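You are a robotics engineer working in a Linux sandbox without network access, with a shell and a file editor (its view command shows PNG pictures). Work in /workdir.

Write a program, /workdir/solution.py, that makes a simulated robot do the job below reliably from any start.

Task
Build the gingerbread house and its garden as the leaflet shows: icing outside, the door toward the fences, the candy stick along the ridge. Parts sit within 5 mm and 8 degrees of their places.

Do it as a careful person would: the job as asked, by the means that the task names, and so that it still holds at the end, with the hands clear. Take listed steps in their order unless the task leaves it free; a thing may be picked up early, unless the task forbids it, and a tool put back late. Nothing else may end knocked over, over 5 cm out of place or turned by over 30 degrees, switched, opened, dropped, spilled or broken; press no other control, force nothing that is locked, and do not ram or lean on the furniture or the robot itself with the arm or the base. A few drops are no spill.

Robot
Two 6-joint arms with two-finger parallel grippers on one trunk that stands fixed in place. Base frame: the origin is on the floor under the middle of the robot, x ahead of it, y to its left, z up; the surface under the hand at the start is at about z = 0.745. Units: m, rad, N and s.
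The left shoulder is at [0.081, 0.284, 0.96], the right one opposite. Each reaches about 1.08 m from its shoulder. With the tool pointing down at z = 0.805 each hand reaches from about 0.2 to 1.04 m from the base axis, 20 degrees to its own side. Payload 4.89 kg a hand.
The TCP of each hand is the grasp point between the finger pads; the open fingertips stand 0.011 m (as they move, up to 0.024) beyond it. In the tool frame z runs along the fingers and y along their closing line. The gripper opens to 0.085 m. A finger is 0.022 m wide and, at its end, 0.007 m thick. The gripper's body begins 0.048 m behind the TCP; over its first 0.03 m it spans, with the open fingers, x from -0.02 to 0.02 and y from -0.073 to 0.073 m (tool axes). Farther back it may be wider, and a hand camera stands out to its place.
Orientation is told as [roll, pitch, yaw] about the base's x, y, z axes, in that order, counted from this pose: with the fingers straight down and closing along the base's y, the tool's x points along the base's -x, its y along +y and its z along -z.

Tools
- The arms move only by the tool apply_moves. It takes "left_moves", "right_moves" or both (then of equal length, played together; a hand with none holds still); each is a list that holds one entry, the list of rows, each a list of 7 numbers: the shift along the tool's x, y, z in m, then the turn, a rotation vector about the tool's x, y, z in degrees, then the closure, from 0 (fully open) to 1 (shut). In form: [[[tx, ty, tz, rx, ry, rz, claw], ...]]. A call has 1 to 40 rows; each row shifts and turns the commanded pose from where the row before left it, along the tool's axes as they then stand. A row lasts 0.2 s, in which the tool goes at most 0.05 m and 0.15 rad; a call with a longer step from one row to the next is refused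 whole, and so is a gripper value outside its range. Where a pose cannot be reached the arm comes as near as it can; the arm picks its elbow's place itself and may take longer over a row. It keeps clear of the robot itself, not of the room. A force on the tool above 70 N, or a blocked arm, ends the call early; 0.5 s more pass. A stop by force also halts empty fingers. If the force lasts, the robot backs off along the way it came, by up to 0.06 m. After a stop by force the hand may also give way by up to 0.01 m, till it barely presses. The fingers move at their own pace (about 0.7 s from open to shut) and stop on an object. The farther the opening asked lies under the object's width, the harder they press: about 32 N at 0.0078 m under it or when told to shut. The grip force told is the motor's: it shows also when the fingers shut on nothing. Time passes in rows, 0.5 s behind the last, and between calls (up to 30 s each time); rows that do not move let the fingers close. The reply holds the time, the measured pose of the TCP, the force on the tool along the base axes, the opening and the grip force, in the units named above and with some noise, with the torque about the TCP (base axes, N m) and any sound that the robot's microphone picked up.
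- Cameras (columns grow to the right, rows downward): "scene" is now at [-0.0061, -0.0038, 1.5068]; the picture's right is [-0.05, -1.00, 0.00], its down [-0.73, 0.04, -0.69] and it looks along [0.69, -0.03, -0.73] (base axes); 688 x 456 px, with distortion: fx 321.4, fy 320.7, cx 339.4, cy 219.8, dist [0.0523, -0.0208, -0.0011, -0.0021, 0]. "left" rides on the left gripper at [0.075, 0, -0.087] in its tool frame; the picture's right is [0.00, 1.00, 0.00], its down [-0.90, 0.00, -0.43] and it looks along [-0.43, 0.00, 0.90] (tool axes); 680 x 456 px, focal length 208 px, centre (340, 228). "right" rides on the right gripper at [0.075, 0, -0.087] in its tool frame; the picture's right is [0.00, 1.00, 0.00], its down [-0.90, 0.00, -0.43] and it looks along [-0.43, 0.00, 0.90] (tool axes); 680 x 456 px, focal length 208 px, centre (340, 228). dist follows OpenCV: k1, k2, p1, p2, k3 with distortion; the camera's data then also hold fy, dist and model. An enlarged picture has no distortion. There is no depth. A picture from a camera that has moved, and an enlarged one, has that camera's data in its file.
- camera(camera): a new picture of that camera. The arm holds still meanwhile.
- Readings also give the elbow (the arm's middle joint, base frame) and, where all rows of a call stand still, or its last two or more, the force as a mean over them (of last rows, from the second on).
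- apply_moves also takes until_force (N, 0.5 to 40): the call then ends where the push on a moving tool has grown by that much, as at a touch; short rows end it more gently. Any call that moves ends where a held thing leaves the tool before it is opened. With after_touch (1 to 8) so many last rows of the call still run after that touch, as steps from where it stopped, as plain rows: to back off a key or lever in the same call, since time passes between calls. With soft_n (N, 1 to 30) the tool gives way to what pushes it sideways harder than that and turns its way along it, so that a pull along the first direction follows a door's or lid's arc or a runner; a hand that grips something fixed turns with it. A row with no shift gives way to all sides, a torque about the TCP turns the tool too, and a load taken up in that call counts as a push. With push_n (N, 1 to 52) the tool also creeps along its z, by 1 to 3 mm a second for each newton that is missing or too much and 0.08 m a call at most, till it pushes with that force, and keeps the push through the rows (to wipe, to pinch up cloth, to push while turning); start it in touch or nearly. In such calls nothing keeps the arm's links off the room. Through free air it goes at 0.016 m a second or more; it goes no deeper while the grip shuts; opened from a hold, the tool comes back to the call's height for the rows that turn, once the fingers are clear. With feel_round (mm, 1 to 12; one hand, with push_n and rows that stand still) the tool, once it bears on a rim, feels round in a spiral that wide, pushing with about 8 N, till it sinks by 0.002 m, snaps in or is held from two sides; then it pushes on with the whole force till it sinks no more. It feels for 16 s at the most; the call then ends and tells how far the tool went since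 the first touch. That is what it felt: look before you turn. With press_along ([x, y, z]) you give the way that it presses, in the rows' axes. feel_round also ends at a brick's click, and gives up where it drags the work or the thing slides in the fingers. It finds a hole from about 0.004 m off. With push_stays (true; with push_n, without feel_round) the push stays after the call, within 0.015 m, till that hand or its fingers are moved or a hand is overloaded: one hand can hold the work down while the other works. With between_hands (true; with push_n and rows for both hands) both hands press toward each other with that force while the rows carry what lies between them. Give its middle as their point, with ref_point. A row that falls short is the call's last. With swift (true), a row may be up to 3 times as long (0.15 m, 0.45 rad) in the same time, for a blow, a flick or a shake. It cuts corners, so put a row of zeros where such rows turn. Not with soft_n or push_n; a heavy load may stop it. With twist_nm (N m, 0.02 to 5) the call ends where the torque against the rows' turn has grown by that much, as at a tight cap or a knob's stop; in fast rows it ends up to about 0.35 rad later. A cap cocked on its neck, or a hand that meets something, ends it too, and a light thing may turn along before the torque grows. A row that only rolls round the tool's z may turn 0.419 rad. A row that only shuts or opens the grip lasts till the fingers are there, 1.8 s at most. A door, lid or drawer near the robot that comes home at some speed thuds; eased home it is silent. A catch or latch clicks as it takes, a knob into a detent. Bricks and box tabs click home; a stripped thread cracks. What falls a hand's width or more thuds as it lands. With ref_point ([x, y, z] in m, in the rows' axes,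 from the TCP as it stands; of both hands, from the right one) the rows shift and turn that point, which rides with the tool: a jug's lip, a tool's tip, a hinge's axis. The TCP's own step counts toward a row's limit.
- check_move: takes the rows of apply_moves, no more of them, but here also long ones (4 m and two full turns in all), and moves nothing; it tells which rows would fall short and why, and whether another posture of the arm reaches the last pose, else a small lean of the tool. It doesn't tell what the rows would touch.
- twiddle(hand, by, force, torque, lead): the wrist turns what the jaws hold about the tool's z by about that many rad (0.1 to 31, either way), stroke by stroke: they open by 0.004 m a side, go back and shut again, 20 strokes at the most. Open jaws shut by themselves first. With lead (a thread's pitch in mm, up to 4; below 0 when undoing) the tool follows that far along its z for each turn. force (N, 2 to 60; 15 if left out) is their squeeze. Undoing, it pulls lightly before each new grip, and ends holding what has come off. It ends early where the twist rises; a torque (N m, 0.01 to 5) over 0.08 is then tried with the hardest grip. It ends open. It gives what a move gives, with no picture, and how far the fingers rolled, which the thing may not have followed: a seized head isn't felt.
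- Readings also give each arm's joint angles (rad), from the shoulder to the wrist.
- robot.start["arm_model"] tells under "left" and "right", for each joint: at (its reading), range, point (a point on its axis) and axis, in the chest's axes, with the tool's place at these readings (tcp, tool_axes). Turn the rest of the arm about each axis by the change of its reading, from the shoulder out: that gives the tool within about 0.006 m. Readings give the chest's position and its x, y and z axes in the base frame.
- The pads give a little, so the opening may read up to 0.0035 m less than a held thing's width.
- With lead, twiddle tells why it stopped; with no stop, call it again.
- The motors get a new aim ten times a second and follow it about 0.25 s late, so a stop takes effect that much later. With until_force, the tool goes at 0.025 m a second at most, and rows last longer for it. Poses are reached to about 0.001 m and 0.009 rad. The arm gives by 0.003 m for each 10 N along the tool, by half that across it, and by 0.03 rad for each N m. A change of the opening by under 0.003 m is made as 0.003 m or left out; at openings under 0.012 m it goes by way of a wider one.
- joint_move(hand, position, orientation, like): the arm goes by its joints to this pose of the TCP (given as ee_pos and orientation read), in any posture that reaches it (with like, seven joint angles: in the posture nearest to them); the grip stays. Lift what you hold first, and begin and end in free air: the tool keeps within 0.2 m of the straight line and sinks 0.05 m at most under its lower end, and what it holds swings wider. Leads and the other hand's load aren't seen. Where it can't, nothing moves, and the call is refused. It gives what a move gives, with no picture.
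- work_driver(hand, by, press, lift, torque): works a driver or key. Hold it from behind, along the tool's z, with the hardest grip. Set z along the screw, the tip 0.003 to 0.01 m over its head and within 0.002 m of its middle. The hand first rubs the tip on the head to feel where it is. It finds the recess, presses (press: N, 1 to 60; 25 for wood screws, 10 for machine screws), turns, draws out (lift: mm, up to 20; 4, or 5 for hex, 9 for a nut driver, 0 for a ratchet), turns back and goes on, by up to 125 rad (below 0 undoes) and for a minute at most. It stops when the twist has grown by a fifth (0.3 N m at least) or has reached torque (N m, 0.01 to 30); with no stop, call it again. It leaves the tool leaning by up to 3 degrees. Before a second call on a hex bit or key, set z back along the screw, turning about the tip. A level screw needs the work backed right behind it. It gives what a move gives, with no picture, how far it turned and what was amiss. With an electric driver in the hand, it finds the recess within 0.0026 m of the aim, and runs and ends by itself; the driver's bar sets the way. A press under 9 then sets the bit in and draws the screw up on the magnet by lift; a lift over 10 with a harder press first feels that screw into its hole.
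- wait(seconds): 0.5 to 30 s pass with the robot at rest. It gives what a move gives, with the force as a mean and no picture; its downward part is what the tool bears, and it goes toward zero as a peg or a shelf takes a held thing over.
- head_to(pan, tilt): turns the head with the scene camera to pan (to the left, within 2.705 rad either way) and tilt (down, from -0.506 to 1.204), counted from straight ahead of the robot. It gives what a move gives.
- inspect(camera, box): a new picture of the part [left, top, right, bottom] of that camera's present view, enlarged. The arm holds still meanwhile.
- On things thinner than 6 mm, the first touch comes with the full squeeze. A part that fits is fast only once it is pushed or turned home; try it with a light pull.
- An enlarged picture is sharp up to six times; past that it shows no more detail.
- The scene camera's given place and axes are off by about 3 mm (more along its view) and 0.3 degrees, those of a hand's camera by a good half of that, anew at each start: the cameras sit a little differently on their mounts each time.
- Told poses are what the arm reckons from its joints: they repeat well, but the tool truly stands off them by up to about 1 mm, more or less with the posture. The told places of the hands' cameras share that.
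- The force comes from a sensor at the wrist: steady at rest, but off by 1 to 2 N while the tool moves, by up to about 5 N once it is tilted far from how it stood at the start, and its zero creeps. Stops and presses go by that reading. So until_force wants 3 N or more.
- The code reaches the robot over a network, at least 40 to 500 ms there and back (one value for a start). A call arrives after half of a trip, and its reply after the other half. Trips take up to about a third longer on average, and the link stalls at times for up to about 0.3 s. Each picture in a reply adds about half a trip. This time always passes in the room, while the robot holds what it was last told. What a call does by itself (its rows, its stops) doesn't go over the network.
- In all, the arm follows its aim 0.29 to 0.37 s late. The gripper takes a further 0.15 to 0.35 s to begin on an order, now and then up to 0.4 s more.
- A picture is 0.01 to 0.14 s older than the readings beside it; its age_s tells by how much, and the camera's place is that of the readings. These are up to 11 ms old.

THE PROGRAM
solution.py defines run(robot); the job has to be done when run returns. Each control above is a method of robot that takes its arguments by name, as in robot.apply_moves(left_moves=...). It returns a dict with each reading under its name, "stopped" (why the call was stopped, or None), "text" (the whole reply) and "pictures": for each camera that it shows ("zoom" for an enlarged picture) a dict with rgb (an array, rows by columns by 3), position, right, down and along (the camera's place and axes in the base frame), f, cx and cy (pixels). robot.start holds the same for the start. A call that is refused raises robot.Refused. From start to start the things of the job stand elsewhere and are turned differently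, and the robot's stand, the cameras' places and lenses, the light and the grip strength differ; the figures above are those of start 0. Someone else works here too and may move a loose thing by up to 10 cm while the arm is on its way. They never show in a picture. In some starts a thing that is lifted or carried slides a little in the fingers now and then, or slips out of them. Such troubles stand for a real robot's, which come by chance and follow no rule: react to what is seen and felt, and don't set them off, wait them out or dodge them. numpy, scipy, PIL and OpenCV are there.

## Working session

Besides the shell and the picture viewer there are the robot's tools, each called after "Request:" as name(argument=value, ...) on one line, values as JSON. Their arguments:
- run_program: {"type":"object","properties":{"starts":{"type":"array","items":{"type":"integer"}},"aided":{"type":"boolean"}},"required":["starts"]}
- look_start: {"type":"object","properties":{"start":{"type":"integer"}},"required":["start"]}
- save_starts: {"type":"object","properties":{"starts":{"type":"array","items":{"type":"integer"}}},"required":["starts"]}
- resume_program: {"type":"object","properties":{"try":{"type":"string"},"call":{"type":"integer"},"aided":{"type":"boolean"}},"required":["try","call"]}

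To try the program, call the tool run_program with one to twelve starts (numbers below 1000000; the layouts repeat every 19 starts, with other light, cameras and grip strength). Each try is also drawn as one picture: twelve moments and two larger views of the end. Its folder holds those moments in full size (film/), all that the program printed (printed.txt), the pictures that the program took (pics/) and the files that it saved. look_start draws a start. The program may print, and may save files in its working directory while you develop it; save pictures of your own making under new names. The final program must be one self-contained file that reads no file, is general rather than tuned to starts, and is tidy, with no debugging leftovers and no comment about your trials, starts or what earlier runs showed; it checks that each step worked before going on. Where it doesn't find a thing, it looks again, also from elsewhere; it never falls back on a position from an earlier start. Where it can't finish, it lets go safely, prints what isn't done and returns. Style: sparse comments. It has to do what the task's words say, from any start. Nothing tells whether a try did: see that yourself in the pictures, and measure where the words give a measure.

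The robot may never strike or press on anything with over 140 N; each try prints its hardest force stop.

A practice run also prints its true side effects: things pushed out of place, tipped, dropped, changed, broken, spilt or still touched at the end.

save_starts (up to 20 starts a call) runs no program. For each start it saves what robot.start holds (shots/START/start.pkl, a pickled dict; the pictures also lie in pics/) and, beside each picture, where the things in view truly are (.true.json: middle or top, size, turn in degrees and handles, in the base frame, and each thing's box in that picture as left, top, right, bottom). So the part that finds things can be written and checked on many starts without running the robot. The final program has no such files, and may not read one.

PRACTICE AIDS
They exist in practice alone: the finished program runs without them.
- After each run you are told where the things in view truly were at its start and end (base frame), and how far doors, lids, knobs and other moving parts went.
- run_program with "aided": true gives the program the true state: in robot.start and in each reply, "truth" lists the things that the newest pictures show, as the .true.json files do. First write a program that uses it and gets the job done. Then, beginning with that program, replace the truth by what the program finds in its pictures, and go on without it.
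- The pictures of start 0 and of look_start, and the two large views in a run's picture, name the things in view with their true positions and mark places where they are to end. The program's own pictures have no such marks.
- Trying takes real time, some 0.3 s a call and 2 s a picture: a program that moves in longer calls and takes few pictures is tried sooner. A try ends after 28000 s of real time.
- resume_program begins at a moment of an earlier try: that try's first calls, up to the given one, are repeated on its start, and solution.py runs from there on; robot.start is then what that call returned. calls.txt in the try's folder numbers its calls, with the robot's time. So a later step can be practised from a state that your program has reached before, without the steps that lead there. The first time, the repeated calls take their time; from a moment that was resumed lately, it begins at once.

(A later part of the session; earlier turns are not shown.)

```bash
cd /workdir; cat dev/src/f_plan.py
```

```text
# ---------------------------------------------------------------- grasps and ways

FLIPS = (0, 180)


class Grasp:
    """A pinch at a contact in the part's frame (z up, y the closing line); the pads end a depth under it.

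    The sizes are the part's width, then the openings to come with, to hold with and to let go with.
    Without an opening to hold with, the part is held lightly. Only a firm grasp serves for building.
    """

    def __init__(self, contact, sizes, tilt, flip, depth=None, cost=0.0, firm=True):
        self.width, self.approach, self.squeeze, self.release = np.array(sizes) * MM
        self.contact, self.cost, self.firm = contact[:3, 3], cost, firm
        aside, beyond = 0.0, 10.0
        if depth is not None:
            lean = abs(tilt) * DEG
            aside = (11 - depth / np.sqrt(2)) * min(abs(tilt) / 45, 1)
            beyond = (depth - (11 - aside) * np.sin(lean)) / np.cos(lean)
        tip = at(-np.sign(tilt) * aside, 0, fingertip(self.width) / MM - beyond)
        self.tool = contact @ turn(Y, tilt * DEG) @ tip @ DOWN @ turn(Z, flip * DEG)


def face_grasps(kind):
    height = {"gable": 78, "side": 43, "tree": 56, "man": 55, "fence": 29}[kind]
    return [Grasp(at(x, 0, height), (7, 24, 0, release), tilt, flip, None, abs(x) / 10 + abs(tilt) / 15 + cost)
            for x in {"side": (0, -12, 12), "fence": (0, -10, 10)}.get(kind, (0,))
            for tilt in (0, -15, 15, -30, 30, -42, 42) for flip in FLIPS for release, cost in ((16, 0), (11, 1))]


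def edge_grasps(kind):
    """Pinches across a plate that lies; leaning, they can also stand it up."""
    leaning, upright = (0, -30, 30, -45, 45, -55, 55), (0, -25, 25)
    pinches = {
        "side": [(0, z, 0, 78, leaning) for z in (15, 27.5, 40)] + [(x, 27.5, 90, 55, upright) for x in (0, -16, 16)],
        "fence": [(0, 17, 0, 60, leaning), (0, 27, 0, 60, leaning)] + [(x, 18.5, 90, 37, upright) for x in (0, -15, 15)],
        "tree": [(0, 38, 0, 40, leaning), (0, 56, 0, 27.5, leaning), (0, 18, 0, 50, upright)],
        "man": [(0, 41, 0, 46, leaning), (0, 57.5, 0, 21, (45, 55)), (0, 9, 0, 28, upright)],
        "roof": [(0, z, 0, 73, leaning) for z in (0, -25, 25)],
        "gable": [(side * (out + 5.7) / np.sqrt(2), (out - 5.7) / np.sqrt(2), -45 * side, 7, (tilt,))
                  for side in (1, -1) for tilt, out in ((0, 84.8), (-30, 81.5), (35, 79.5), (45, 79.8), (55, 78.7))],
    }[kind]
    found = []
    for x, z, angle, width, tilts in pinches:
        for face in (1, -1):
            contact = plate_of(kind) @ at(x, 0, z) @ turn(Y, -angle * DEG) @ frame(np.c_[Z, face * X, face * Y])
            for room in {min(12, 85 - width), 7}:
                cost = np.hypot(x, z - 30 * (kind != "roof")) / 15 + (12 - room) / 5
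                sizes = width, width + room, 5 * (kind == "gable"), width + room
                found += [Grasp(contact, sizes, tilt, flip, 2.4, cost, False) for tilt in tilts for flip in FLIPS]
    return found


def lollipop_grasps(pose):
    head = at(0, 0, 46)
    if pose[2, 2] > 0.85:
        return [Grasp(head @ at(0, 0, 0, yaw), (21, 34, 15, 30), tilt, flip, 8, tilt / 20)
                for yaw in range(0, 360, 30) for tilt in (0, 20, 40) for flip in FLIPS]
    # On a lying lollipop, x runs along the stick toward its end.
    head = head @ turn(Z, np.arctan2(pose[2, 1], pose[2, 0])) @ turn(Y, np.pi / 2)
    firm = [Grasp(head, (21, approach, 15, 30), tilt, flip, depth, (34 - approach) / 6 + (8 - depth) / 2)
            for tilt in (-35, -45, -55) for flip in FLIPS for approach in (34, 28) for depth in (8, 6.5)]
    light = [Grasp(head @ turn(X, roll * DEG), (21, approach, 15, 28), tilt, flip, depth,
                   abs(roll) / 15 + (7 - depth) / 3 + (34 - approach) / 6, False)
             for roll, depth in ((0, 7), (0, 4.5), (9, 4), (-9, 4), (16, 2.5), (-16, 2.5))
             for tilt in ((0, -20, 20, 45) if depth > 4 else (0, -25, 25)) for flip in FLIPS for approach in (34, 27)]
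    askew = [Grasp(head @ at(0, 0, 0, yaw), (24, 32, 18, 30), tilt, flip, 5, 3, False)
             for yaw in (-40, -20, 20, 40) for tilt in (0, -25, 25, -45, 45) for flip in FLIPS]
    ends = [Grasp(head @ at(17, y, 0, 90), (58, 65, 53, 64), tilt, flip, depth, 4 + abs(y) / 6 + (5 - depth) / 3, False)
            for y, tilt in ((0, 0), (-6, 0), (6, 0), (0, -40), (0, 40)) for depth in (5, 2.5) for flip in FLIPS]
    shoulders = [Grasp(head @ turn(X, roll * DEG) @ at(0, y, 0, 90), (23, 29, 18, 29), 0, flip, -3, 6 + abs(y) / 4, False)
                 for roll in (0, -20, 20, -40, 40) for y in (0, -4, 4, -7, 7) for flip in FLIPS]
    return firm + light + askew + ends + shoulders


def grasps(part):
    if part.kind == "lollipop":
        return lollipop_grasps(part.pose)
    if part.kind == "candy":
        ways = [(y, 0, 0) for y in range(-32, 33, 2)]
        ways += [(y, tilt, roll) for y in (0, -10, 10, -25, 25, -40, 40)
                 for tilt in (0, -15, 15, -30, 30) for roll in (0, -25, 25)]
        return [Grasp(turn(Y, roll * DEG) @ at(0, y, 0, 90), (12, approach, 9, 20), tilt, flip,
                      3 + abs(tilt) / 15 - abs(roll) / 15, abs(y) / 5 + (abs(tilt) + abs(roll) + 24 - approach) / 10)
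                for y, tilt, roll in ways for approach in (24, 18) for flip in FLIPS]
    if part.kind == "roof":
        return edge_grasps("roof") + [
            Grasp(at(0, 0, 14, yaw), (15.3, 28, 11, 23), tilt, flip, 5.3, abs(tilt) / 10 + cost)
            for yaw, tilts, cost in ((90, (0,), 0), (0, (0, -15, 15, -30, 30, -45, 45), 1))
            for tilt in tilts for flip in FLIPS]
    return face_grasps(part.kind) + edge_grasps(part.kind)


def squared(kind, hold, contact):
    """A part's pose in the tool once the pads have closed on it."""
    axis = hold[:3, 2 if kind in ("lollipop", "roof") else 1]
    flat = np.sign(axis[1]) * Y if abs(axis[1]) > 0.8 else unit(axis * (1, 0, 1)) if abs(axis[1]) < 0.45 else axis
    point = carry(hold, contact)
    return shift(point * (1, 0, 1)) @ turn(swing(axis, flat)) @ shift(-point) @ hold


def rise_over(part, grasp):
    """How far back from its grasp the hand is clear of the part."""
    lowest = carry(part.pose @ grasp.tool, gripper_shape(grasp.approach).corners)[:, 2].min()
    return float(np.clip(part.corners[:, 2].max() + 0.012 - lowest, 0.02, 0.06))


def cells(points):
    return tuple(np.clip(((points[:, :2] - GRID[0, 0]) / CELL).astype(int)[:, ::-1], 0, np.array(GRID.shape[:2]) - 1).T)


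class Room:
    """What the arms have to keep clear of while one part is handled."""

    def __init__(self, world, part=None):
        self.world, self.parts = world, [other for other in world.parts if other is not part]
        self.points = self.points_of(self.parts)
        self.boxes = [(board.pose @ place, half) for board in world.boards.values() for place, half in board.shape.boxes]
        self.leaflet = [(world.leaflet.pose @ place, half + 0.012) for place, half in world.leaflet.shape.boxes]
        self.top = self.points[:, 2].max(initial=FLOOR + 0.105)

    @staticmethod
    def points_of(parts):
        return np.vstack([np.zeros((0, 3))] + [carry(part.pose, part.shape.surface[0]) for part in parts])

    @cached_property
    def skyline(self):
        """The height of the highest thing within 2 cm of each cell of the grid."""
        heights = np.full(GRID.shape[:2], FLOOR + BOARD_TOP)
        np.maximum.at(heights, cells(self.points), self.points[:, 2])
        return cv2.dilate(heights, disc(0.04 / CELL))

    def covers(self, part):
        """Whether something lies on the part."""
        own = KDTree(self.points_of([part]))
        return any((own.query(self.points - height * Z, distance_upper_bound=1.2 * MM)[0] < 1).sum() > 12
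                   for height in (0.006, 0.012, 0.02))

    def vacant(self, part, place):
        points = self.points_of([other for other in self.parts if not (place.final and other.goal)])
        return box_gap(points, [(place.pose @ shift(part.shape.middle), part.shape.half)]) > 1.5 * MM * (not place.final)

    def clearance(self, arm, T, opening, hold=None, load=None):
        """The gap between the hand at T and the things, up to 15 mm."""
        hand = gripper_shape(opening)
        boxes = hand.boxes + ([(hold @ shift(load.shape.middle), load.shape.half)] if load else [])
        corners = carry(T, hand.corners)
        if load:
            corners = np.vstack([corners, carry(T @ hold, load.shape.surface[0][::10])])
        low, high = corners.min(0) - 0.015, corners.max(0) + 0.015
        near = self.points[((self.points > low) & (self.points < high)).all(1)]
        balls = arm.balls(T)
        gaps = [0.015, box_gap(carry(inv(T), near), boxes), box_gap(corners, self.leaflet),
                box_gap(balls[:, :3], self.leaflet) - 0.05, balls[:, 2].min() - 0.05 - TABLE - 0.015]
        if min(gaps) > 0 and balls[:, 2].min() < self.top + 0.065 and len(self.points):
            gaps.append(np.linalg.norm(self.points[::5, None] - balls[-16:, :3], axis=2).min() - 0.055)
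        if min(gaps) > 0 and low[2] < FLOOR + 0.014:
            skin = carry(T, hand.surface[0])
            skin = np.vstack([skin, corners[:len(hand.corners)]])
            skin = skin[skin[:, 2] < FLOOR + 0.03]
            gaps += [box_gap(skin, self.boxes), skin[:, 2].min(initial=1) - TABLE]
        return min(gaps)

    def aloft(self, arm, q, opening, hold=None, load=None, low=False):
        """The posture, raised till the hand and its load are over everything, or if low, over what is under them."""
        hand = gripper_shape(opening)
        points = np.vstack([hand.corners, hand.surface[0][::30], carry(hold, load.shape.surface[0][::10])]
                           if load else [hand.corners])
        points = carry(arm.pose_of(q), points)
        lack = ((self.skyline[cells(points)] if low else self.top) + 0.022 - points[:, 2]).max()
        return arm.drawn_in(q + np.r_[0, 0, max(lack, 0), 0, 0, 0])

    def free(self, arm, poses, *carried):
        return all(arm.spare(T) > -0.004 and self.clearance(arm, T, *carried) > 0.5 * MM for T in poses)

    def route(self, arm, start, end, opening, hold=None, load=None):
        """Rows from one pose to another: up, across and down; a load is kept low. None if there is no way."""
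        def column(q, top):
            rises = np.linspace(0, top[2] - q[2], int((top[2] - q[2]) / 0.02) + 2)
            return [arm.drawn_in(q + np.r_[0, 0, rise, 0, 0, 0], 0) for rise in rises]

        a, b, carried = arm.posture(start), arm.posture(end), (opening, hold, load)
        for low, inward in ((True, 0), (False, 0), (False, 0.08), (False, 0.2))[not load:]:
            count = int(max(np.linalg.norm(b[:3] - a[:3]) / 0.025, np.linalg.norm(b[3:] - a[3:]) / 0.12)) + 2 if low else 7
            across = np.array([self.aloft(arm, a + (b - a) * t - np.r_[inward * np.sin(np.pi * t), [0] * 5], *carried, low)
                               for t in np.linspace(0, 1, count)])
            if low:
                heights = maximum_filter1d(across[:, 2], 3)
                across[:, 2] = np.minimum(np.maximum.accumulate(heights), np.maximum.accumulate(heights[::-1])[::-1])
            across = [arm.drawn_in(q) for q in across]
            down = column(b, across[-1])[::-1]
            if not self.free(arm, arm.sweep(down)[::-1], *carried):
                return None
            if self.free(arm, arm.sweep(across), *carried):
                return arm.sweep(column(a, across[0]) + across + down) + [end]
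        return None

    def reaches(self, arm, T, opening, distance):
        """Whether the empty hand can come to a pose from its home, and leave it."""
        out = backed(T, distance)
        return self.free(arm, line(out, T, 0.015), opening) and self.route(arm, arm.home, out, opening)


class Place:
    """A pose for a part on a board: in a slot of some depth, or laid down. It is final if the leaflet shows it."""

    def __init__(self, board, local, slot, final=False, cost=0.0):
        self.board, self.local, self.final, self.cost = board, local, final, cost
        self.depth = BOARD_TOP - min(local[2, 3], 0) if slot else 0.0
        self.hover = self.depth + 0.006 if slot else 0.014
        self.foot = carry(inv(local), local[:3, 3] * (1, 1, 0))

    @property
    def pose(self):
        return self.board.pose @ self.local


def final_places(world, part, goals):
    """The open places for a part. The garden's figures are iced on both faces, but are rather not turned round."""
    return [Place(world.boards["base"], T, kind not in ("roof", "candy"), True, 2 * (kind in OUTLINES and k > 0))
            for kind, mark, place in goals if (kind, mark) == (part.kind, part.mark)
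            for k, T in enumerate(likenesses(kind, place))]


def rests(world, part, awkward):
    """Places where a part can wait to be taken anew; from the awkward ones it cannot go straight to the house."""
    kind, boards = part.kind, world.boards
    slots = [(boards[name], T @ at(0, 0, 0, yaw), OUTLINES[other][0][0]) for name in ("rack", "tray")
             for other, T in SLOTS[name] if other in OUTLINES for yaw in FLIPS]
    if kind == "lollipop" and not awkward:
        roll = np.arctan2(part.pose[2, 1], part.pose[2, 0])
        lying = [turn(Y, tilt * DEG) @ turn(Z, np.pi - roll) @ shift(0, 0, -HEAD_AT) for tilt in (96, 106)]
        spots = [("rack", x, y) for x in (-70, 0, 70) for y in (-62.5, 2.5, 67.5)]
        spots += [("tray", x, y) for x in (-60, 20) for y in (-20, 50)]
        return [Place(boards[name], at(x, y, 10.5, yaw) @ at(-4, 0) @ T, False)
                for name, x, y in spots for yaw in (55, 90, 125, 235, 270, 305) for T in lying]
    if kind == "candy" and not awkward:
        return [Place(boards["tray"], T, False) for T in likenesses(kind, at(103, 45, 14))]
    if kind == "roof" and not awkward:
        return [Place(boards["tray"], at(x, y, 0, yaw + flip), False) for flip in FLIPS
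                for x, y, yaw in ((-77, 45, 0), (28, 45, 0), (-30, -20, 90), (-30, 70, 90))]
    if kind == "roof":
        return [Place(board, T @ at(0, 3.5, 65) @ turn(X, np.pi / 2) @ at(0, 0, 0, flip), True)
                for board, T, half in slots if half > 37 for flip in FLIPS]
    if kind in OUTLINES and not awkward:
        return [Place(board, T, True) for board, T, half in slots if half >= OUTLINES[kind][0][0]]
    spots = [("base", x, y, 13.5) for x in (-60, 0, 60) for y in (-40, 35)]
    spots += [("tray", x, y, 3.5) for x in (-60, 15) for y in (-10, 60)]
    return [Place(boards[name], at(x, y, z, yaw) @ turn(X, face * np.pi / 2) @ shift(-part.shape.middle), False)
            for name, x, y, z in spots for yaw in range(0, 360, 45) for face in (1, -1) if kind in OUTLINES]


class Plan:
    def __init__(self, arm, part, grasp, place, cost):
        self.arm, self.part, self.grasp, self.place, self.cost = arm, part, grasp, place, cost


def first(options):
    return next(filter(None, options), None)


def cheapest(plans):
    return min(filter(None, plans), key=lambda plan: plan.cost, default=None)


def crowding(gap_size):
    return np.inf if gap_size < 0.7 * MM else 3 * max(1 - gap_size / (5 * MM), 0) ** 2


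class Planner:
    """Chooses arms, grasps and places.

    Its mishaps are poses of the tool at which a step has failed. Only when bold does it draw a part from under another.
    """

    def __init__(self, world, arms, eye):
        self.world, self.arms, self.eye = world, arms, eye
        self.mishaps, self.cleared, self.bold = [], [], False

    def strain(self, arm, T, rise):
        """The cost of a pose for its lean and for want of reach; infinite where it cannot be taken."""
        lean = np.arccos(np.clip(-T[2, 2], -1, 1))
        spare = min(arm.spare(T), arm.spare(raised(T, rise))) if lean < 66 * DEG else -1
        if spare < 0:
            return np.inf
        failed = sum(np.less(gap(T, mishap), (0.07, 0.17)).all() for mishap in self.mishaps)
        return (lean / (35 * DEG)) ** 2 + 2 * max(1 - spare / 0.02, 0) + 5 * failed

    def blindness(self, room, plan):
        """The cost of a plan for hiding a lollipop's foot, over its hole, from the hand or from those who watch."""
        pose = raised(plan.place.pose, plan.place.hover)
        T, foot = pose @ plan.grasp.tool, carry(pose, np.array([[0, 0, -0.001]]))
        bodies = [*room.parts, Body(plan.part.shape, pose), Body(gripper_shape(0.02, False), T)]
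        eyes = [self.eye] + [carry(arm.home, LENS) for arm in self.arms if arm is not plan.arm]
        blind = [hidden(eye, foot, bodies, plan.arm.balls(T))[0] for eye in eyes]
        return blind[0] + 3 * all(blind) + 2.5 * hidden(carry(T, LENS), foot, bodies)[0]

    def takes(self, room, part, firm):
        """The arms and grasps with which a part can be taken, and their costs."""
        found = []
        for grasp in grasps(part) if self.bold or not room.covers(part) else ():
            T = part.pose @ grasp.tool
            for arm in self.arms if grasp.firm or not firm else ():
                cost = grasp.cost + self.strain(arm, T, rise_over(part, grasp))
                if cost < np.inf:
                    found.append((arm, grasp, cost + crowding(room.clearance(arm, T, grasp.approach))))
        return [take for take in found if take[2] < np.inf]

    def move(self, room, part, takes, places):
        """The cheapest of the takes together with one of the places, with free routes."""
        plans = []
        drafts = [Plan(arm, part, grasp, place,
                       cost + place.cost + self.strain(arm, place.pose @ grasp.tool, place.hover))
                  for place in places if takes and room.vacant(part, place)
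                  for arm, grasp, cost in takes if grasp.firm or not place.final]
        for plan in sorted(drafts, key=lambda plan: plan.cost):
            if plan.cost == np.inf or len(plans) >= 8 and plan.cost > sorted(p.cost for p in plans)[3]:
                break
            plan.cost += crowding(room.clearance(plan.arm, plan.place.pose @ plan.grasp.tool, plan.grasp.release))
            if plan.cost < np.inf:
                if part.kind == "lollipop" and plan.place.depth:
                    plan.cost += self.blindness(room, plan)
                plans.append(plan)
        for plan in sorted(plans, key=lambda plan: plan.cost)[:12]:
            arm, grasp = plan.arm, plan.grasp
            pick, put = part.pose @ grasp.tool, plan.place.pose @ grasp.tool
            if (room.route(arm, pick, raised(put, plan.place.hover), grasp.width, inv(grasp.tool), part)
                    and room.reaches(arm, put, grasp.release, 0.03)
                    and (arm.load and grasp is arm.grasp or room.reaches(arm, pick, grasp.approach, 0.03))):
                return plan
        return None

    def way(self, room, part, places, moves, takes=None):
        """The first move of a cheap way to one of the places in so many moves."""
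        takes = takes or self.takes(room, part, moves == 1 and all(place.final for place in places))
        if moves == 1 or not takes:
            return self.move(room, part, takes, places)
        ranked, plans, start, tries = [], [], part.pose, 0
        some = sorted(takes, key=lambda take: take[2])[::len(takes) // 60 + 1]
        for rest in rests(self.world, part, moves == 3):
            ease = min(cost + self.strain(arm, rest.pose @ grasp.tool, rest.hover) for arm, grasp, cost in some)
            ranked.append((ease + 3 * gap(rest.pose, start)[0], rest))
        for ease, rest in sorted(ranked, key=lambda entry: entry[0]):
            if ease == np.inf or len(plans) >= 11 - 3 * moves or tries >= 16:
                break
            plan = self.move(room, part, takes, [rest])
            if plan:
                part.pose, tries = rest.pose, tries + 1
                second = self.way(room, part, places, moves - 1)
                part.pose = start
                if second:
                    plan.cost += second.cost + 2
                    plans.append(plan)
        return cheapest(plans)

    def onward(self, parts, goals, most=3):
        """The next move for one of the parts: toward its goal if that is open, else off the base."""
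        best = None
        for moves in range(1, most + 1):
            for part in parts:
                held = [(arm, arm.grasp, 0.0) for arm in self.arms if arm.load is part]
                places = final_places(self.world, part, goals)
                if places or moves == 1:
                    room = Room(self.world, part)
                    best = cheapest([best, self.way(room, part, places or rests(self.world, part, False), moves, held)])
            if best and best.cost < 10 * moves:
                break
        return best

    def clearing(self, part, goals):
        """A move that takes a neighbour out of the way of a part that cannot be moved."""
        world, chosen = self.world, None
        spots = [part.middle] + [place.pose[:3, 3] for place in final_places(world, part, goals)]

        def distance(pose):
            return np.linalg.norm(spots - pose[:3, 3], axis=1).min()

        near = [other for other in world.parts if other is not part and distance(other.pose) < 0.16
                and not (other.goal and other.kind in ICED) and other not in self.cleared]
        for other in sorted(near, key=lambda other: distance(other.pose))[:4]:
            far = [rest for rest in rests(world, other, False) if distance(rest.pose) > distance(other.pose) + 0.03]
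            far.sort(key=lambda rest: -distance(rest.pose))
            early = final_places(world, other, world.unfilled()) if other.kind in OUTLINES and not other.goal else []
            room, start = Room(world, other), other.pose
            takes = self.takes(room, other, False)
            plan = first(self.move(room, other, takes, places) for places in (far[:len(far) // 3], far, early))
            if plan:
                other.pose = plan.place.pose
                helps = self.onward([part], goals, 2)
                other.pose = start
                chosen = plan if helps else chosen or distance(start) < 0.11 and plan
                if helps:
                    break
        if chosen:
            self.cleared.append(chosen.part)
        return chosen

    def choose(self):
        """The best move toward the step that is due. Parts that lie astray on the base come first."""
        world, goals = self.world, self.world.open_goals()
        due = [[part for part in world.parts if not part.goal and (part.kind, part.mark) == sort]
               for sort in dict.fromkeys(goal[:2] for goal in goals)]
        self.bold = False
        plan = (first(self.onward(parts, goals) for parts in (world.strays(), *due))
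                or first(self.clearing(part, goals) for part in chain(*due)))
        self.bold = not plan
        return plan or self.onward([part for part in chain(*due) if Room(world, part).covers(part)], goals)
```

```bash
cd /workdir; cat dev/src/g_build.py; cat dev/devlib.py
```

```text
# ---------------------------------------------------------------- the work

PECKS = [(0, 0), (0, 0), (1, 0), (-1, 0), (0, 0.8), (0, -0.8), (1.8, 0.4), (-1.8, -0.4), (1, -0.9), (-1, 0.9),
         (1, 1), (-1, -1), (2.6, 0), (-2.6, 0), (0, 1.7), (0, -1.7)]
HEAD_POSES = [(0.0, 0.85), (0.15, 0.75), (-0.15, 0.95)]
PATIENCE = 11


class Builder:
    def __init__(self, robot):
        self.robot, self.world, self.scene, self.planner = robot, World(), None, None
        self.patience, self.most, self.head_poses = PATIENCE, 0, cycle(HEAD_POSES)
        self.arms = [Arm(robot, "left"), Arm(robot, "right")]
        self.cameras = {arm: Camera(robot, arm.name, robot.start["pictures"][arm.name], self.arms) for arm in self.arms}
        for arm in self.arms:
            arm.opening = 0.024
            arm.follow(arm.sweep([arm.posture(arm.pose), arm.posture(arm.home)]))

    @property
    def base(self):
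        return self.world.boards["base"]

    def travel(self, arm, T, stop=None, alone=False, **options):
        """Takes a hand to a pose, or stops over it: "low" over what is under it, or "high" over everything."""
        if not alone:
            self.park([other for other in self.arms if other is not arm])
        room = Room(self.world, arm.load)
        carried = round(max(arm.width if arm.load else 0, arm.opening), 3), arm.hold, arm.load
        if stop:
            T = arm.pose_of(room.aloft(arm, arm.posture(T), *carried, stop == "low"))
        poses = room.route(arm, arm.pose, T, *carried)
        if poses is None:
            raise Mishap("there is no free way for the arm")
        stopped = arm.follow(poses, **options)
        self.check_grip(arm)
        if stopped:
            raise Mishap("the arm was stopped on its way")

    def check_grip(self, arm, trouble=Trouble):
        if arm.load:
            part, arm.load.pose = arm.load, arm.pose @ arm.hold
            if not arm.holds():
                self.world.forget(part)
                arm.release()
                raise trouble(f"a {part.kind} slipped out of the fingers")

    def park(self, arms):
        for arm in arms:
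            if arm.load:
                with suppress(Mishap):
                    self.travel(arm, frame(arm.pose[:3, :3], (0.64, 0.42 * arm.side, 0.85)), "high", alone=True)
            elif gap(arm.pose, arm.home)[0] > 0.02:
                self.travel(arm, arm.home, alone=True)

    def look_over(self, arm, points, height, spin=0):
        """A view of the points from about over them, as near as the arm gets."""
        q = np.r_[points.mean(0)[:2], height + HAND, 0, np.pi / 2, spin * DEG]
        q[:2] -= 0.06 * arm.pose_of(q)[:2, 0]
        self.travel(arm, arm.pose_of(arm.drawn_in(q, 0.01)))
        return self.cameras[arm].look(points)

    def nearest_arm(self, point):
        return min(self.arms, key=lambda arm: np.linalg.norm(arm.shoulder - point) + bool(arm.load))

    def overview(self):
        whole = np.vstack([around((0.72, y), 0.3, TABLE, 1.0) for y in (-0.38, 0.32)])
        tiles = [around((0.68, y), 0.22, TABLE, TABLE + 0.08) for y in (0.34, -0.04, -0.42)]
        return [self.scene.look(points) for points in (whole, *tiles)]

    def calibrate(self):
        """Finds the boards, and how the cameras truly sit; each time from another pose of the head."""
        if self.world.leaflet:
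            self.park(self.arms)
        pan, tilt = next(self.head_poses)
        self.robot.head_to(pan=pan, tilt=tilt)
        picture = self.robot.camera(camera="scene")["pictures"]["scene"]
        scene = self.scene = Camera(self.robot, "scene", picture, self.arms)
        for camera in self.cameras.values():
            camera.pose = np.eye(4)
        world, views = World(), self.overview()
        world.find_boards(views, SLOTS)
        self.world, views, boards = world, views[1:], list(world.boards.values())

        def adopt(true):
            change = level(true) @ inv(self.base.pose)
            scene.pose = inv(views[0].told) @ change @ views[0].told @ scene.pose
            for body in (*boards, *views[:3], *world.parts, world.leaflet):
                body.pose = change @ body.pose
            for board in boards:
                board.pose, board.error = level(board.pose), slack((1.5, 1.5, 0), (0, 0, 0.4))

        adopt(self.base.pose)
        scene.balance(views, self.base)
        refine(views, boards, cameras=[scene])
        world.find_parts(views)
        for arm in self.arms:
            own = [self.look_over(arm, self.base.corners, *pose) for pose in ((0.93, -100), (1.02, 0), (0.93, 100))]
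            self.cameras[arm].balance(own, self.base)
            fits = [locate([view], Body(self.base.shape, self.base.pose, slack((5, 5, 2), (0.2, 0.2, 0.6))))
                    for view in own]
            note('calib', [(fmt(f.pose), round(f.score, 2)) for f in fits])  # DEV
            if min(fit.score for fit in fits) < 0.6:
                raise Trouble("a hand's camera did not find the base")
            if arm is self.arms[0]:
                adopt(self.base.pose @ to_pose(np.mean([to_twist(inv(self.base.pose) @ fit.pose) for fit in fits], 0)))
            views += own
            refine(views, [self.base], world.others(self.base), [scene, *self.cameras.values()],
                   widths=(5, 3, 2, 1.3, 0.8))
            note('calib', fmt(self.base.pose), round(self.base.score, 2), fmt(scene.pose), fmt(self.cameras[arm].pose))  # DEV
            if self.base.score < 0.88:
                raise Trouble("the cameras do not agree on the base")
        world.parts, self.planner = [], Planner(world, self.arms, scene.whole.pose[:3, 3])

    def watch(self, points, arm=None):
        """Views of the points by the head, if a hand is at work, and by the parked hands."""
        cameras = [self.scene] * bool(arm) + [self.cameras[other] for other in self.arms if other is not arm]
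        views = [camera.look(points) for camera in cameras]
        for view in views:
            view.error = slack(1, 0.1)
        return views

    def survey(self):
        """Looks over the table with the arms aside."""
        self.park(self.arms)
        world, held = self.world, [arm.load for arm in self.arms]
        whole, *tiles = self.overview()
        sides = self.watch(np.vstack([self.base.corners, around(self.base.middle, 0.05, TABLE, TABLE + 0.12)]))
        lost = [name for name, board in world.boards.items() if not world.track(tiles, board, 2, sides * (name == "base"))]
        world.find_boards([whole, *tiles], lost)
        world.review(tiles + sides, held)
        world.find_parts(tiles + sides)
        show('survey', tiles + sides, world.others())  # DEV
        note('SURVEY missing', {k: world.missing(k) for k in COUNTS if world.missing(k)}, 'placed', sum(bool(p.goal) for p in world.parts))  # DEV

    def search(self, kind):
        """Measures the loose parts of a kind, and looks for missing ones with the hands' cameras."""
        world = self.world
        spots = [np.array([x, y, TABLE]) for y in (0.14, 0.38, -0.1, -0.36) for x in (0.56, 0.8)]
        spots += [carry(self.base.pose, np.array([x, y, 0])) for x in (-0.09, 0.09) for y in (-0.05, 0.12)]
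        if kind in world.last_seen:
            last = world.last_seen[kind][:3, 3]
            spots = sorted([last, *spots], key=lambda spot: np.linalg.norm(spot - last))
        while True:
            for part in list(world.parts):
                if part.kind == kind and not part.goal and not part.studied and (part.plain or not part.board):
                    self.study(part)
            if world.missing(kind) <= 0 or not spots:
                return
            area = around(spots.pop(0), 0.17, TABLE, TABLE)
            world.find_parts([self.look_over(self.nearest_arm(area.mean(0)), area, 0.97)])

    def study(self, part):
        """Measures a loose part, or reads a wall's icing, from close by."""
        world, arm, found = self.world, self.nearest_arm(part.middle), copy(part)
        area = np.vstack([part.corners, around(part.middle, 0.045, TABLE, TABLE)])
        self.park(self.arms)
        standing = part.kind in OUTLINES and abs(part.pose[2, 1]) < 0.5
        views = [self.scene.look(area)] + [self.look_over(arm, area + step * part.pose[:3, 1] * standing, 0.89, spin)
                                           for step, spin in ((-0.06, -70), (0.06, 70))]
        part.expect(2.5, 6).fit(views, world.others(part))
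        if part.score < 0.7 and not part.board:
            world.rethink(part, views)
        note('study', part.kind, part.middle / MM, part.pose[:3, 2], round(part.score, 2), round(part.match, 2), part.count, part.spread / slack(1, 1))  # DEV
        show('study_' + part.kind, views, [part], world.others())  # DEV
        part.studied = True
        if not (part.seen and part.score > 0.55):
            world.parts.remove(part)
            world.dismissed.append(found)
        world.sort_out(views)

    def measure(self, arm, points, board):
        """Views of the points by the hand and by those who watch, with their board, or the nearest, refitted."""
        centre, world = points.mean(0), self.world
        own = [self.cameras[arm].look(np.vstack([points, around(centre, 0.09, TABLE, TABLE)]))]
        own[0].error = slack(0.02, 0.003)
        watching = self.watch(np.vstack([points, around(centre, 0.06, TABLE, TABLE + 0.016)]), arm)
        near = board or min(world.boards.values(), key=lambda other: np.linalg.norm(other.middle - centre))
        if np.linalg.norm(near.middle - centre) < 0.22 and not world.track(own, near, 1.2, watching) and board:
            show('lost', own + watching, [board], world.others())  # DEV
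            raise Trouble("a board is not where it was")
        return own + watching

    def recheck(self, arm, part):
        """Refits a part that is about to be taken."""
        world, views = self.world, self.measure(arm, part.corners, part.board)
        (part.fit_slot if part.board else part.expect(1, 1.5).fit)(views, world.others(part))
        note('fetch', part.kind, fmt(part.pose), round(part.score, 2), round(part.match, 2), part.count)  # DEV
        show('fetch_' + part.kind, views, [part] + [part.board] * bool(part.board), world.others())  # DEV
        if not part.seen:
            world.forget(part)
            raise Trouble(f"a {part.kind} is not where it was")

    def fetch(self, plan):
        arm, part, grasp = plan.arm, plan.part, plan.grasp
        arm.opening, rise = grasp.approach, rise_over(part, grasp)
        self.travel(arm, backed(part.pose @ grasp.tool, rise), "high")
        self.recheck(arm, part)
        self.travel(arm, backed(part.pose @ grasp.tool, rise), until_force=6)
        self.recheck(arm, part)
        T, tips = part.pose @ grasp.tool, fingertip(grasp.width) * Z
        if Room(self.world, part).clearance(arm, T, grasp.approach) < 0.3 * MM:
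            raise Mishap("there is no room for the fingers")
        up = way_out(T)
        arm.turn_to(backed(T, rise), 0.015)
        stopped = (arm.lower(backed(T, 0.007), tips, 0.005, up, until_force=5)
                   or arm.lower(T, tips, 0.0015, up, until_force=4))
        blocked = stopped and (arm.pose - T)[:3, 3] @ up > (0.002 if grasp.firm else 0.0013)
        if not blocked:
            arm.pinch(grasp)
        if blocked or not (arm.holds() and abs(arm.width - grasp.width) < 0.0036):
            part.studied = False
            arm.grip(grasp.approach)
            arm.rise(rise, 0.008, up)
            raise Mishap("the fingers met something" if blocked else "the grip missed")
        arm.load, arm.grasp, arm.hold = part, grasp, squared(part.kind, inv(arm.pose) @ part.pose, grasp.contact)
        part.board = part.goal = None
        note('hold', fmt(inv(arm.pose) @ part.pose @ grasp.tool))  # DEV
        stopped = arm.rise(0.016)
        self.check_grip(arm, Mishap)
        if stopped:
            raise Mishap("the part did not come up")

    def sight(self, arm, place, unhidden=False):
        """Measures the held part against the place's board; tells whether it sits in the hand as it did.

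        A large slide is only believed where nothing hides the part.
        """
        part, world, contact = arm.load, self.world, carry(arm.hold, arm.grasp.contact)
        part.pose = arm.pose @ arm.hold
        views = self.measure(arm, np.vstack([part.corners, carry(place.pose, part.shape.corners)]), place.board)
        give = 0.3 if part.kind in OUTLINES and arm.grasp.firm else 1.5
        part.pivot = inv(arm.hold) @ shift(contact)
        if part.kind == "roof" and arm.grasp.firm:
            part.shape = roof_shape(*(1 - (0.02 + 0.0035 * arm.squeeze) * arm.hold[1, :2] ** 2).round(2))
        errors = [slack((mm, 0.4, mm), (give, deg, give)) for mm, deg in ((0.7, 0.7), (2.5, 3), (6, 12))]
        if not part.refit(views, world.others(part), errors) and unhidden:
            angles = range(-160, 161, 20) if part.kind == "lollipop" else range(-100, 101, 20)
            swung = [copy(part) for _ in angles]
            for angle, trial in zip(angles, swung):
                trial.pose = arm.pose @ shift(contact) @ turn(Y, angle * DEG) @ shift(-contact) @ arm.hold
                trial.error = errors[-1]
            best = max(swung, key=lambda trial: trial.fit(views, world.others(part)))
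            if best.seen:
                vars(part).update(vars(best))
        hold = inv(arm.pose) @ part.pose
        slide = np.linalg.norm(carry(hold - arm.hold, part.shape.corners)[:, ::2], axis=1).max()
        note('sight', part.kind, fmt(inv(arm.hold) @ hold), round(part.score, 2), round(part.match, 2), 'SLID' * bool(slide > 0.0022), 'high' * unhidden)  # DEV
        show('sight_' + part.kind, views, [part, place.board], world.others(part))  # DEV
        part.shape = SHAPES[part.kind]
        if unhidden and not part.seen and part.match < 0.6:
            self.set_down(arm)
            raise Mishap("the part is not in the hand as it was")
        if part.seen and (unhidden or slide < 0.0022):
            arm.hold = hold
        return part.seen and slide < 0.0022

    def hover(self, arm, place, stop):
        """Brings the held part over a place, measuring it on the way and there; tells whether it sat still."""
        self.travel(arm, raised(place.pose @ inv(arm.hold), place.hover), stop)
        if not self.sight(arm, place, stop == "high") and stop == "low":
            return False
        self.travel(arm, raised(place.pose @ inv(arm.hold), place.hover), until_force=6)
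        return self.sight(arm, place)

    def seat(self, arm, pose, drops):
        """The tool's pose that has the held part at a pose, or as little over it as the fingers need."""
        room = Room(self.world, arm.load)
        for drop in drops:
            T = raised(pose, drop) @ inv(arm.hold)
            if arm.spare(T) > -0.003 and room.clearance(arm, T, arm.grasp.release) > 0.2 * MM:
                return T
        raise Mishap("there is no room for the fingers")

    def insert(self, arm, place):
        """Sets the held part into its slot, trying beside it where it lands on the rim."""
        def height():
            return (arm.pose @ arm.hold)[2, 3] - place.pose[2, 3]

        drops = np.arange(0, place.depth - 0.004, 0.0015)
        for x, y in PECKS:
            self.seat(arm, place.pose, drops)
            T, foot = place.pose @ at(x, y) @ inv(arm.hold), carry(arm.hold, place.foot)
            arm.turn_to(raised(T, place.hover))
            stopped = arm.lower(raised(T, place.depth + 0.0025), foot, 0.004, until_force=4)
            note('over', (x, y), fmt(inv(place.pose) @ arm.pose @ arm.hold))  # DEV
            free = arm.force[2]
            stopped = stopped or arm.lower(raised(T, place.depth - 0.004), foot, 0.0008, until_force=3)
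            self.check_grip(arm)
            steady = not (stopped or arm.force[2] > free + 0.7) or self.sight(arm, place)
            if steady and height() < place.depth - 0.0022:
                depth = arm.pose[2, 3] - self.seat(arm, place.pose, drops)[2, 3]
                arm.lower(raised(arm.pose, -depth - 0.0005), foot, 0.0016, until_force=5)
                note('down', fmt(inv(place.pose) @ arm.pose @ arm.hold))  # DEV
                return
            arm.rise(place.hover - height())
            if not steady:
                self.hover(arm, place, "high")
        raise Mishap("the part did not go into its slot")

    def lay(self, arm, place):
        T, middle = self.seat(arm, place.pose, np.arange(0, 0.005, 0.001)), carry(arm.hold, arm.load.shape.middle)
        arm.turn_to(raised(T, place.hover))
        if not arm.lower(raised(T, 0.007), middle, 0.004, until_force=4):
            arm.lower(raised(T, 0.002 if arm.load.kind == "candy" else -0.001), middle, 0.0013, until_force=3)
        note('laid', fmt(inv(place.pose) @ arm.pose @ arm.hold))  # DEV
        self.check_grip(arm)
        if arm.pose[2, 3] > T[2, 3] + 0.004:
            raise Mishap("the part met something")

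    def put(self, plan):
        arm, part, place, world = plan.arm, plan.part, plan.place, self.world
        if not self.hover(arm, place, "low"):
            self.hover(arm, place, "high")
        if place.depth:
            self.insert(arm, place)
        else:
            self.lay(arm, place)
        part.pose, part.studied = place.pose, False
        arm.release()
        arm.rise(rise_over(part, arm.grasp), 0.008, way_out(arm.pose))
        views = self.measure(arm, part.corners, place.board)
        seen = part.refit(views, world.others(part), [part.expect(*error).error for error in ((0.8, 1), (3, 5))])
        note('placed', part.kind, fmt(inv(place.pose) @ part.pose), round(part.score, 2), round(part.match, 2))  # DEV
        show('placed_' + part.kind, views, [part, place.board], world.others())  # DEV
        if not seen:
            world.forget(part)
            raise Mishap(f"a {part.kind} did not stay where it was put")
        world.sort_out(views)
        if part.sits_at(place.pose):
            part.board, part.studied = place.board if place.depth or place.final else None, not part.plain

    def set_down(self, arm):
        """Lets go of a part, however it is held, at the most open spot of the trays."""
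        part, world = arm.load, self.world
        spots = np.mgrid[-0.07:0.08:0.035, -0.07:0.08:0.035, 0.004:0.005].reshape(3, -1).T
        spots = np.vstack([carry(world.boards[name].pose, spots) for name in ("rack", "tray")])
        gaps = np.linalg.norm(spots[:, None] - Room(world, part).points[::20], axis=2).min(1, initial=0.1)
        corners = np.vstack([gripper_shape(round(arm.width, 3)).corners, carry(arm.hold, part.shape.corners)])

        def low_point():
            return carry(arm.pose, corners)[:, 2].min()

        for spot in spots[np.argsort(-gaps)]:
            T = shift(spot - np.r_[arm.pose[:2, 3], low_point()]) @ arm.pose
            with suppress(Mishap):
                self.travel(arm, raised(T, 0.04), until_force=4)
                break
        with suppress(Mishap):
            arm.go(raised(arm.pose, FLOOR - low_point()), 0.003, until_force=3)
        part.pose = arm.pose @ arm.hold
        world.forget(part)
        arm.release()
        arm.rise(0.06, 0.008, way_out(arm.pose))

    def next_plan(self):
        world, planner = self.world, self.planner
        for arm in [arm for arm in self.arms if arm.load]:
            arm.load.pose, arm.grasp = arm.pose @ arm.hold, copy(arm.grasp)
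            arm.grasp.tool = inv(arm.hold)
            plan = planner.onward([arm.load], world.open_goals())
            if plan:
                return plan
            self.set_down(arm)
        for kind in dict.fromkeys([*(part.kind for part in world.strays()), *world.last_seen,
                                   *(goal[0] for goal in world.open_goals())]):
            self.search(kind)
        pickle.dump(dump_world(world), open('w%03d.pkl' % Recorder.n, 'wb'))  # DEV
        return planner.choose()

    def carry_out(self, plan):
        note('PLAN', plan.part.kind, plan.arm.name, round(plan.cost, 1), fmt(plan.grasp.tool), plan.grasp.approach.round(3), plan.grasp.release.round(3), 'to', 'FINAL' if plan.place.final else 'rest', fmt(plan.place.local), 'lean', [round(np.arccos(min(1, -(T @ plan.grasp.tool)[2, 2])) / DEG) for T in (plan.part.pose, plan.place.pose)])  # DEV
        for step, pose in [(self.fetch, plan.part.pose), (self.put, plan.place.pose)][bool(plan.arm.load):]:
            try:
                step(plan)
            except Mishap:
                self.planner.mishaps.append(pose @ plan.grasp.tool)
                raise

    def advance(self):
        """Looks over the table, then builds on; tells whether it had found everything in its place."""
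        for arm in self.arms:
            self.check_grip(arm)
        if not self.planner:
            self.calibrate()
        self.survey()
        if not self.world.open_goals():
            return True
        while self.patience > 0:
            plan = self.next_plan()
            if not self.world.open_goals():
                break
            if not plan:
                self.patience -= 3
                raise Trouble("no part was found that can be moved on")
            self.patience -= 0.5
            self.carry_out(plan)
            placed = sum(bool(part.goal) for part in self.world.parts)
            if placed > self.most:
                self.patience, self.most = PATIENCE, placed
        return False

    def build(self):
        while self.patience > 0:
            self.patience -= 1
            try:
                if self.advance():
                    return
            except (Trouble, ValueError, self.robot.Refused) as trouble:
                note('TROUBLE', trouble)  # DEV
                print(f"Looking again: {trouble}.")
        with suppress(Trouble, self.robot.Refused):
            for arm in [arm for arm in self.arms if arm.load]:
                self.set_down(arm)
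            self.park(self.arms)
        print("Not done:", ", ".join(goal[0] for goal in self.world.unfilled()) or "the last look at the whole")


def run(robot):
    robot = Recorder(robot)  # DEV
    Builder(robot).build()


import pickle, time, os
T0 = time.time(); CAP = 4800
class TimeUp(BaseException): pass
_run = run
def run(robot):
    try: _run(robot)
    except TimeUp: print('dev time cap')
    note('END real', round(time.time() - T0), 'cpu', round(time.process_time()))
def note(*a):
    with np.printoptions(precision=2, suppress=True, linewidth=250, legacy='1.25'):
        a = [' '.join(str(x).split()).replace('[ ', '[') if isinstance(x, np.ndarray) else x for x in a]
        print(*a, file=open('log.txt', 'a'))
def fmt(T):
    d = to_twist(T); return np.r_[d[:3] / MM, d[3:] / DEG]
def log(arm, r, options):
    extra = [(k, v) for k, v in r.items() if not k.startswith(('left_', 'right_', 'left j', 'right j', 'chest', 'head')) and k not in ('t', 'text', 'stopped', 'pictures', 'truth')]
    note('    #%d' % Recorder.n, r['t'], arm.name[0], arm.pose[:3, 3] / MM, 'F', arm.force, 'w %.1f' % (arm.width / MM), 'g', r[arm.name + '_grip_force'], options or '', (r['stopped'] or '')[:110].replace('the force on the tool changed by as much as was asked', 'TOUCH').split('; the command')[0], [k for k, v in extra if not k.startswith('stopped in')] or '')
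def show(tag, views, bodies, blockers=()):
    ims = []
    for view in views:
        im = view.rgb[:, :, ::-1].clip(0, 255).astype(np.uint8).copy()
        for b in bodies:
            _, uv, n, t = edge_samples(view, b, [*bodies, *blockers], 6)
            if not len(uv): continue
            off, w = edge_peaks(edge_strength(view, uv, n, t, 4))
            for p, o in zip(uv.round().astype(int), ((w > 0.12) & (abs(off) < 1.5)).any(1)):
                cv2.circle(im, (int(p[0]), int(p[1])), 1, (0, 255, 0) if o else (255, 0, 255), -1)
        ims.append(cv2.resize(im, (680, 456)))
    ims += [ims[0] * 0] * (len(ims) % 2)
    cv2.imwrite('s%03d_%s.jpg' % (Recorder.n, tag), np.vstack([np.hstack(ims[k:k + 2]) for k in range(0, len(ims), 2)]))
class Recorder:
    n = 0
    def __init__(s, robot):
        s.r = robot; s.start = robot.start
        if 'left' not in (s.start.get('pictures') or {}): s.start = dict(robot.wait(seconds=0.5)); s.start['pictures'] = {c: robot.camera(camera=c)['pictures'][c] for c in ('left', 'right')}
        pass; s.Refused = robot.Refused; s.f = None if os.environ.get('REPLAY') else open('calls.pkl', 'wb'); s.dump('start', {}, s.start); s.seen = [robot.start.get('truth') or []]; Recorder.it = s
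    def dump(s, name, kw, reply):
        if not s.f: return
        r = dict(reply); r['pictures'] = {k: {**p, 'rgb': cv2.imencode('.jpg', p['rgb'], [1, 95, cv2.IMWRITE_JPEG_SAMPLING_FACTOR, cv2.IMWRITE_JPEG_SAMPLING_FACTOR_444])[1]} for k, p in (r.get('pictures') or {}).items()}
        pickle.dump((name, kw, r), s.f); s.f.flush()
    @property
    def truth(s): return s.seen[-1]
    def truths(s, n):
        return list({(t['name'], tuple(t['centre'])): t for L in s.seen[-n:] for t in (L['things'] if isinstance(L, dict) else L)}.values())
    def __getattr__(s, name):
        def call(**kw):
            if time.time() - T0 > CAP: note('TROUBLE dev time cap'); raise TimeUp
            reply = getattr(s.r, name)(**kw); Recorder.n += 1; s.dump(name, kw, reply)
            if reply.get('pictures') and reply.get('truth') is not None: s.seen = s.seen[-9:] + [reply['truth']]
            return reply
        return call
def pack(v):
    d = {k: x for k, x in vars(v).items() if k not in ('rgb', 'camera', 'hands', 'closed')}
    d['jpg'] = cv2.imencode('.png', (v.rgb * 0.75).clip(0, 255).round().astype(np.uint8))[1]
    d['hands'] = [(h.shape.key, h.pose) for h in v.hands]; d['name'] = v.camera.name
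    return d
def dump_world(w):
    return dict(boards={n: b.pose for n, b in w.boards.items()}, leaflet=w.leaflet.pose,
                parts=[(p.kind, p.pose, next((n for n, b in w.boards.items() if b is p.board), None), p.mark) for p in w.parts])
_gs = gripper_shape
def gripper_shape(*key):
    s = _gs(*key); s.key = key; return s
```

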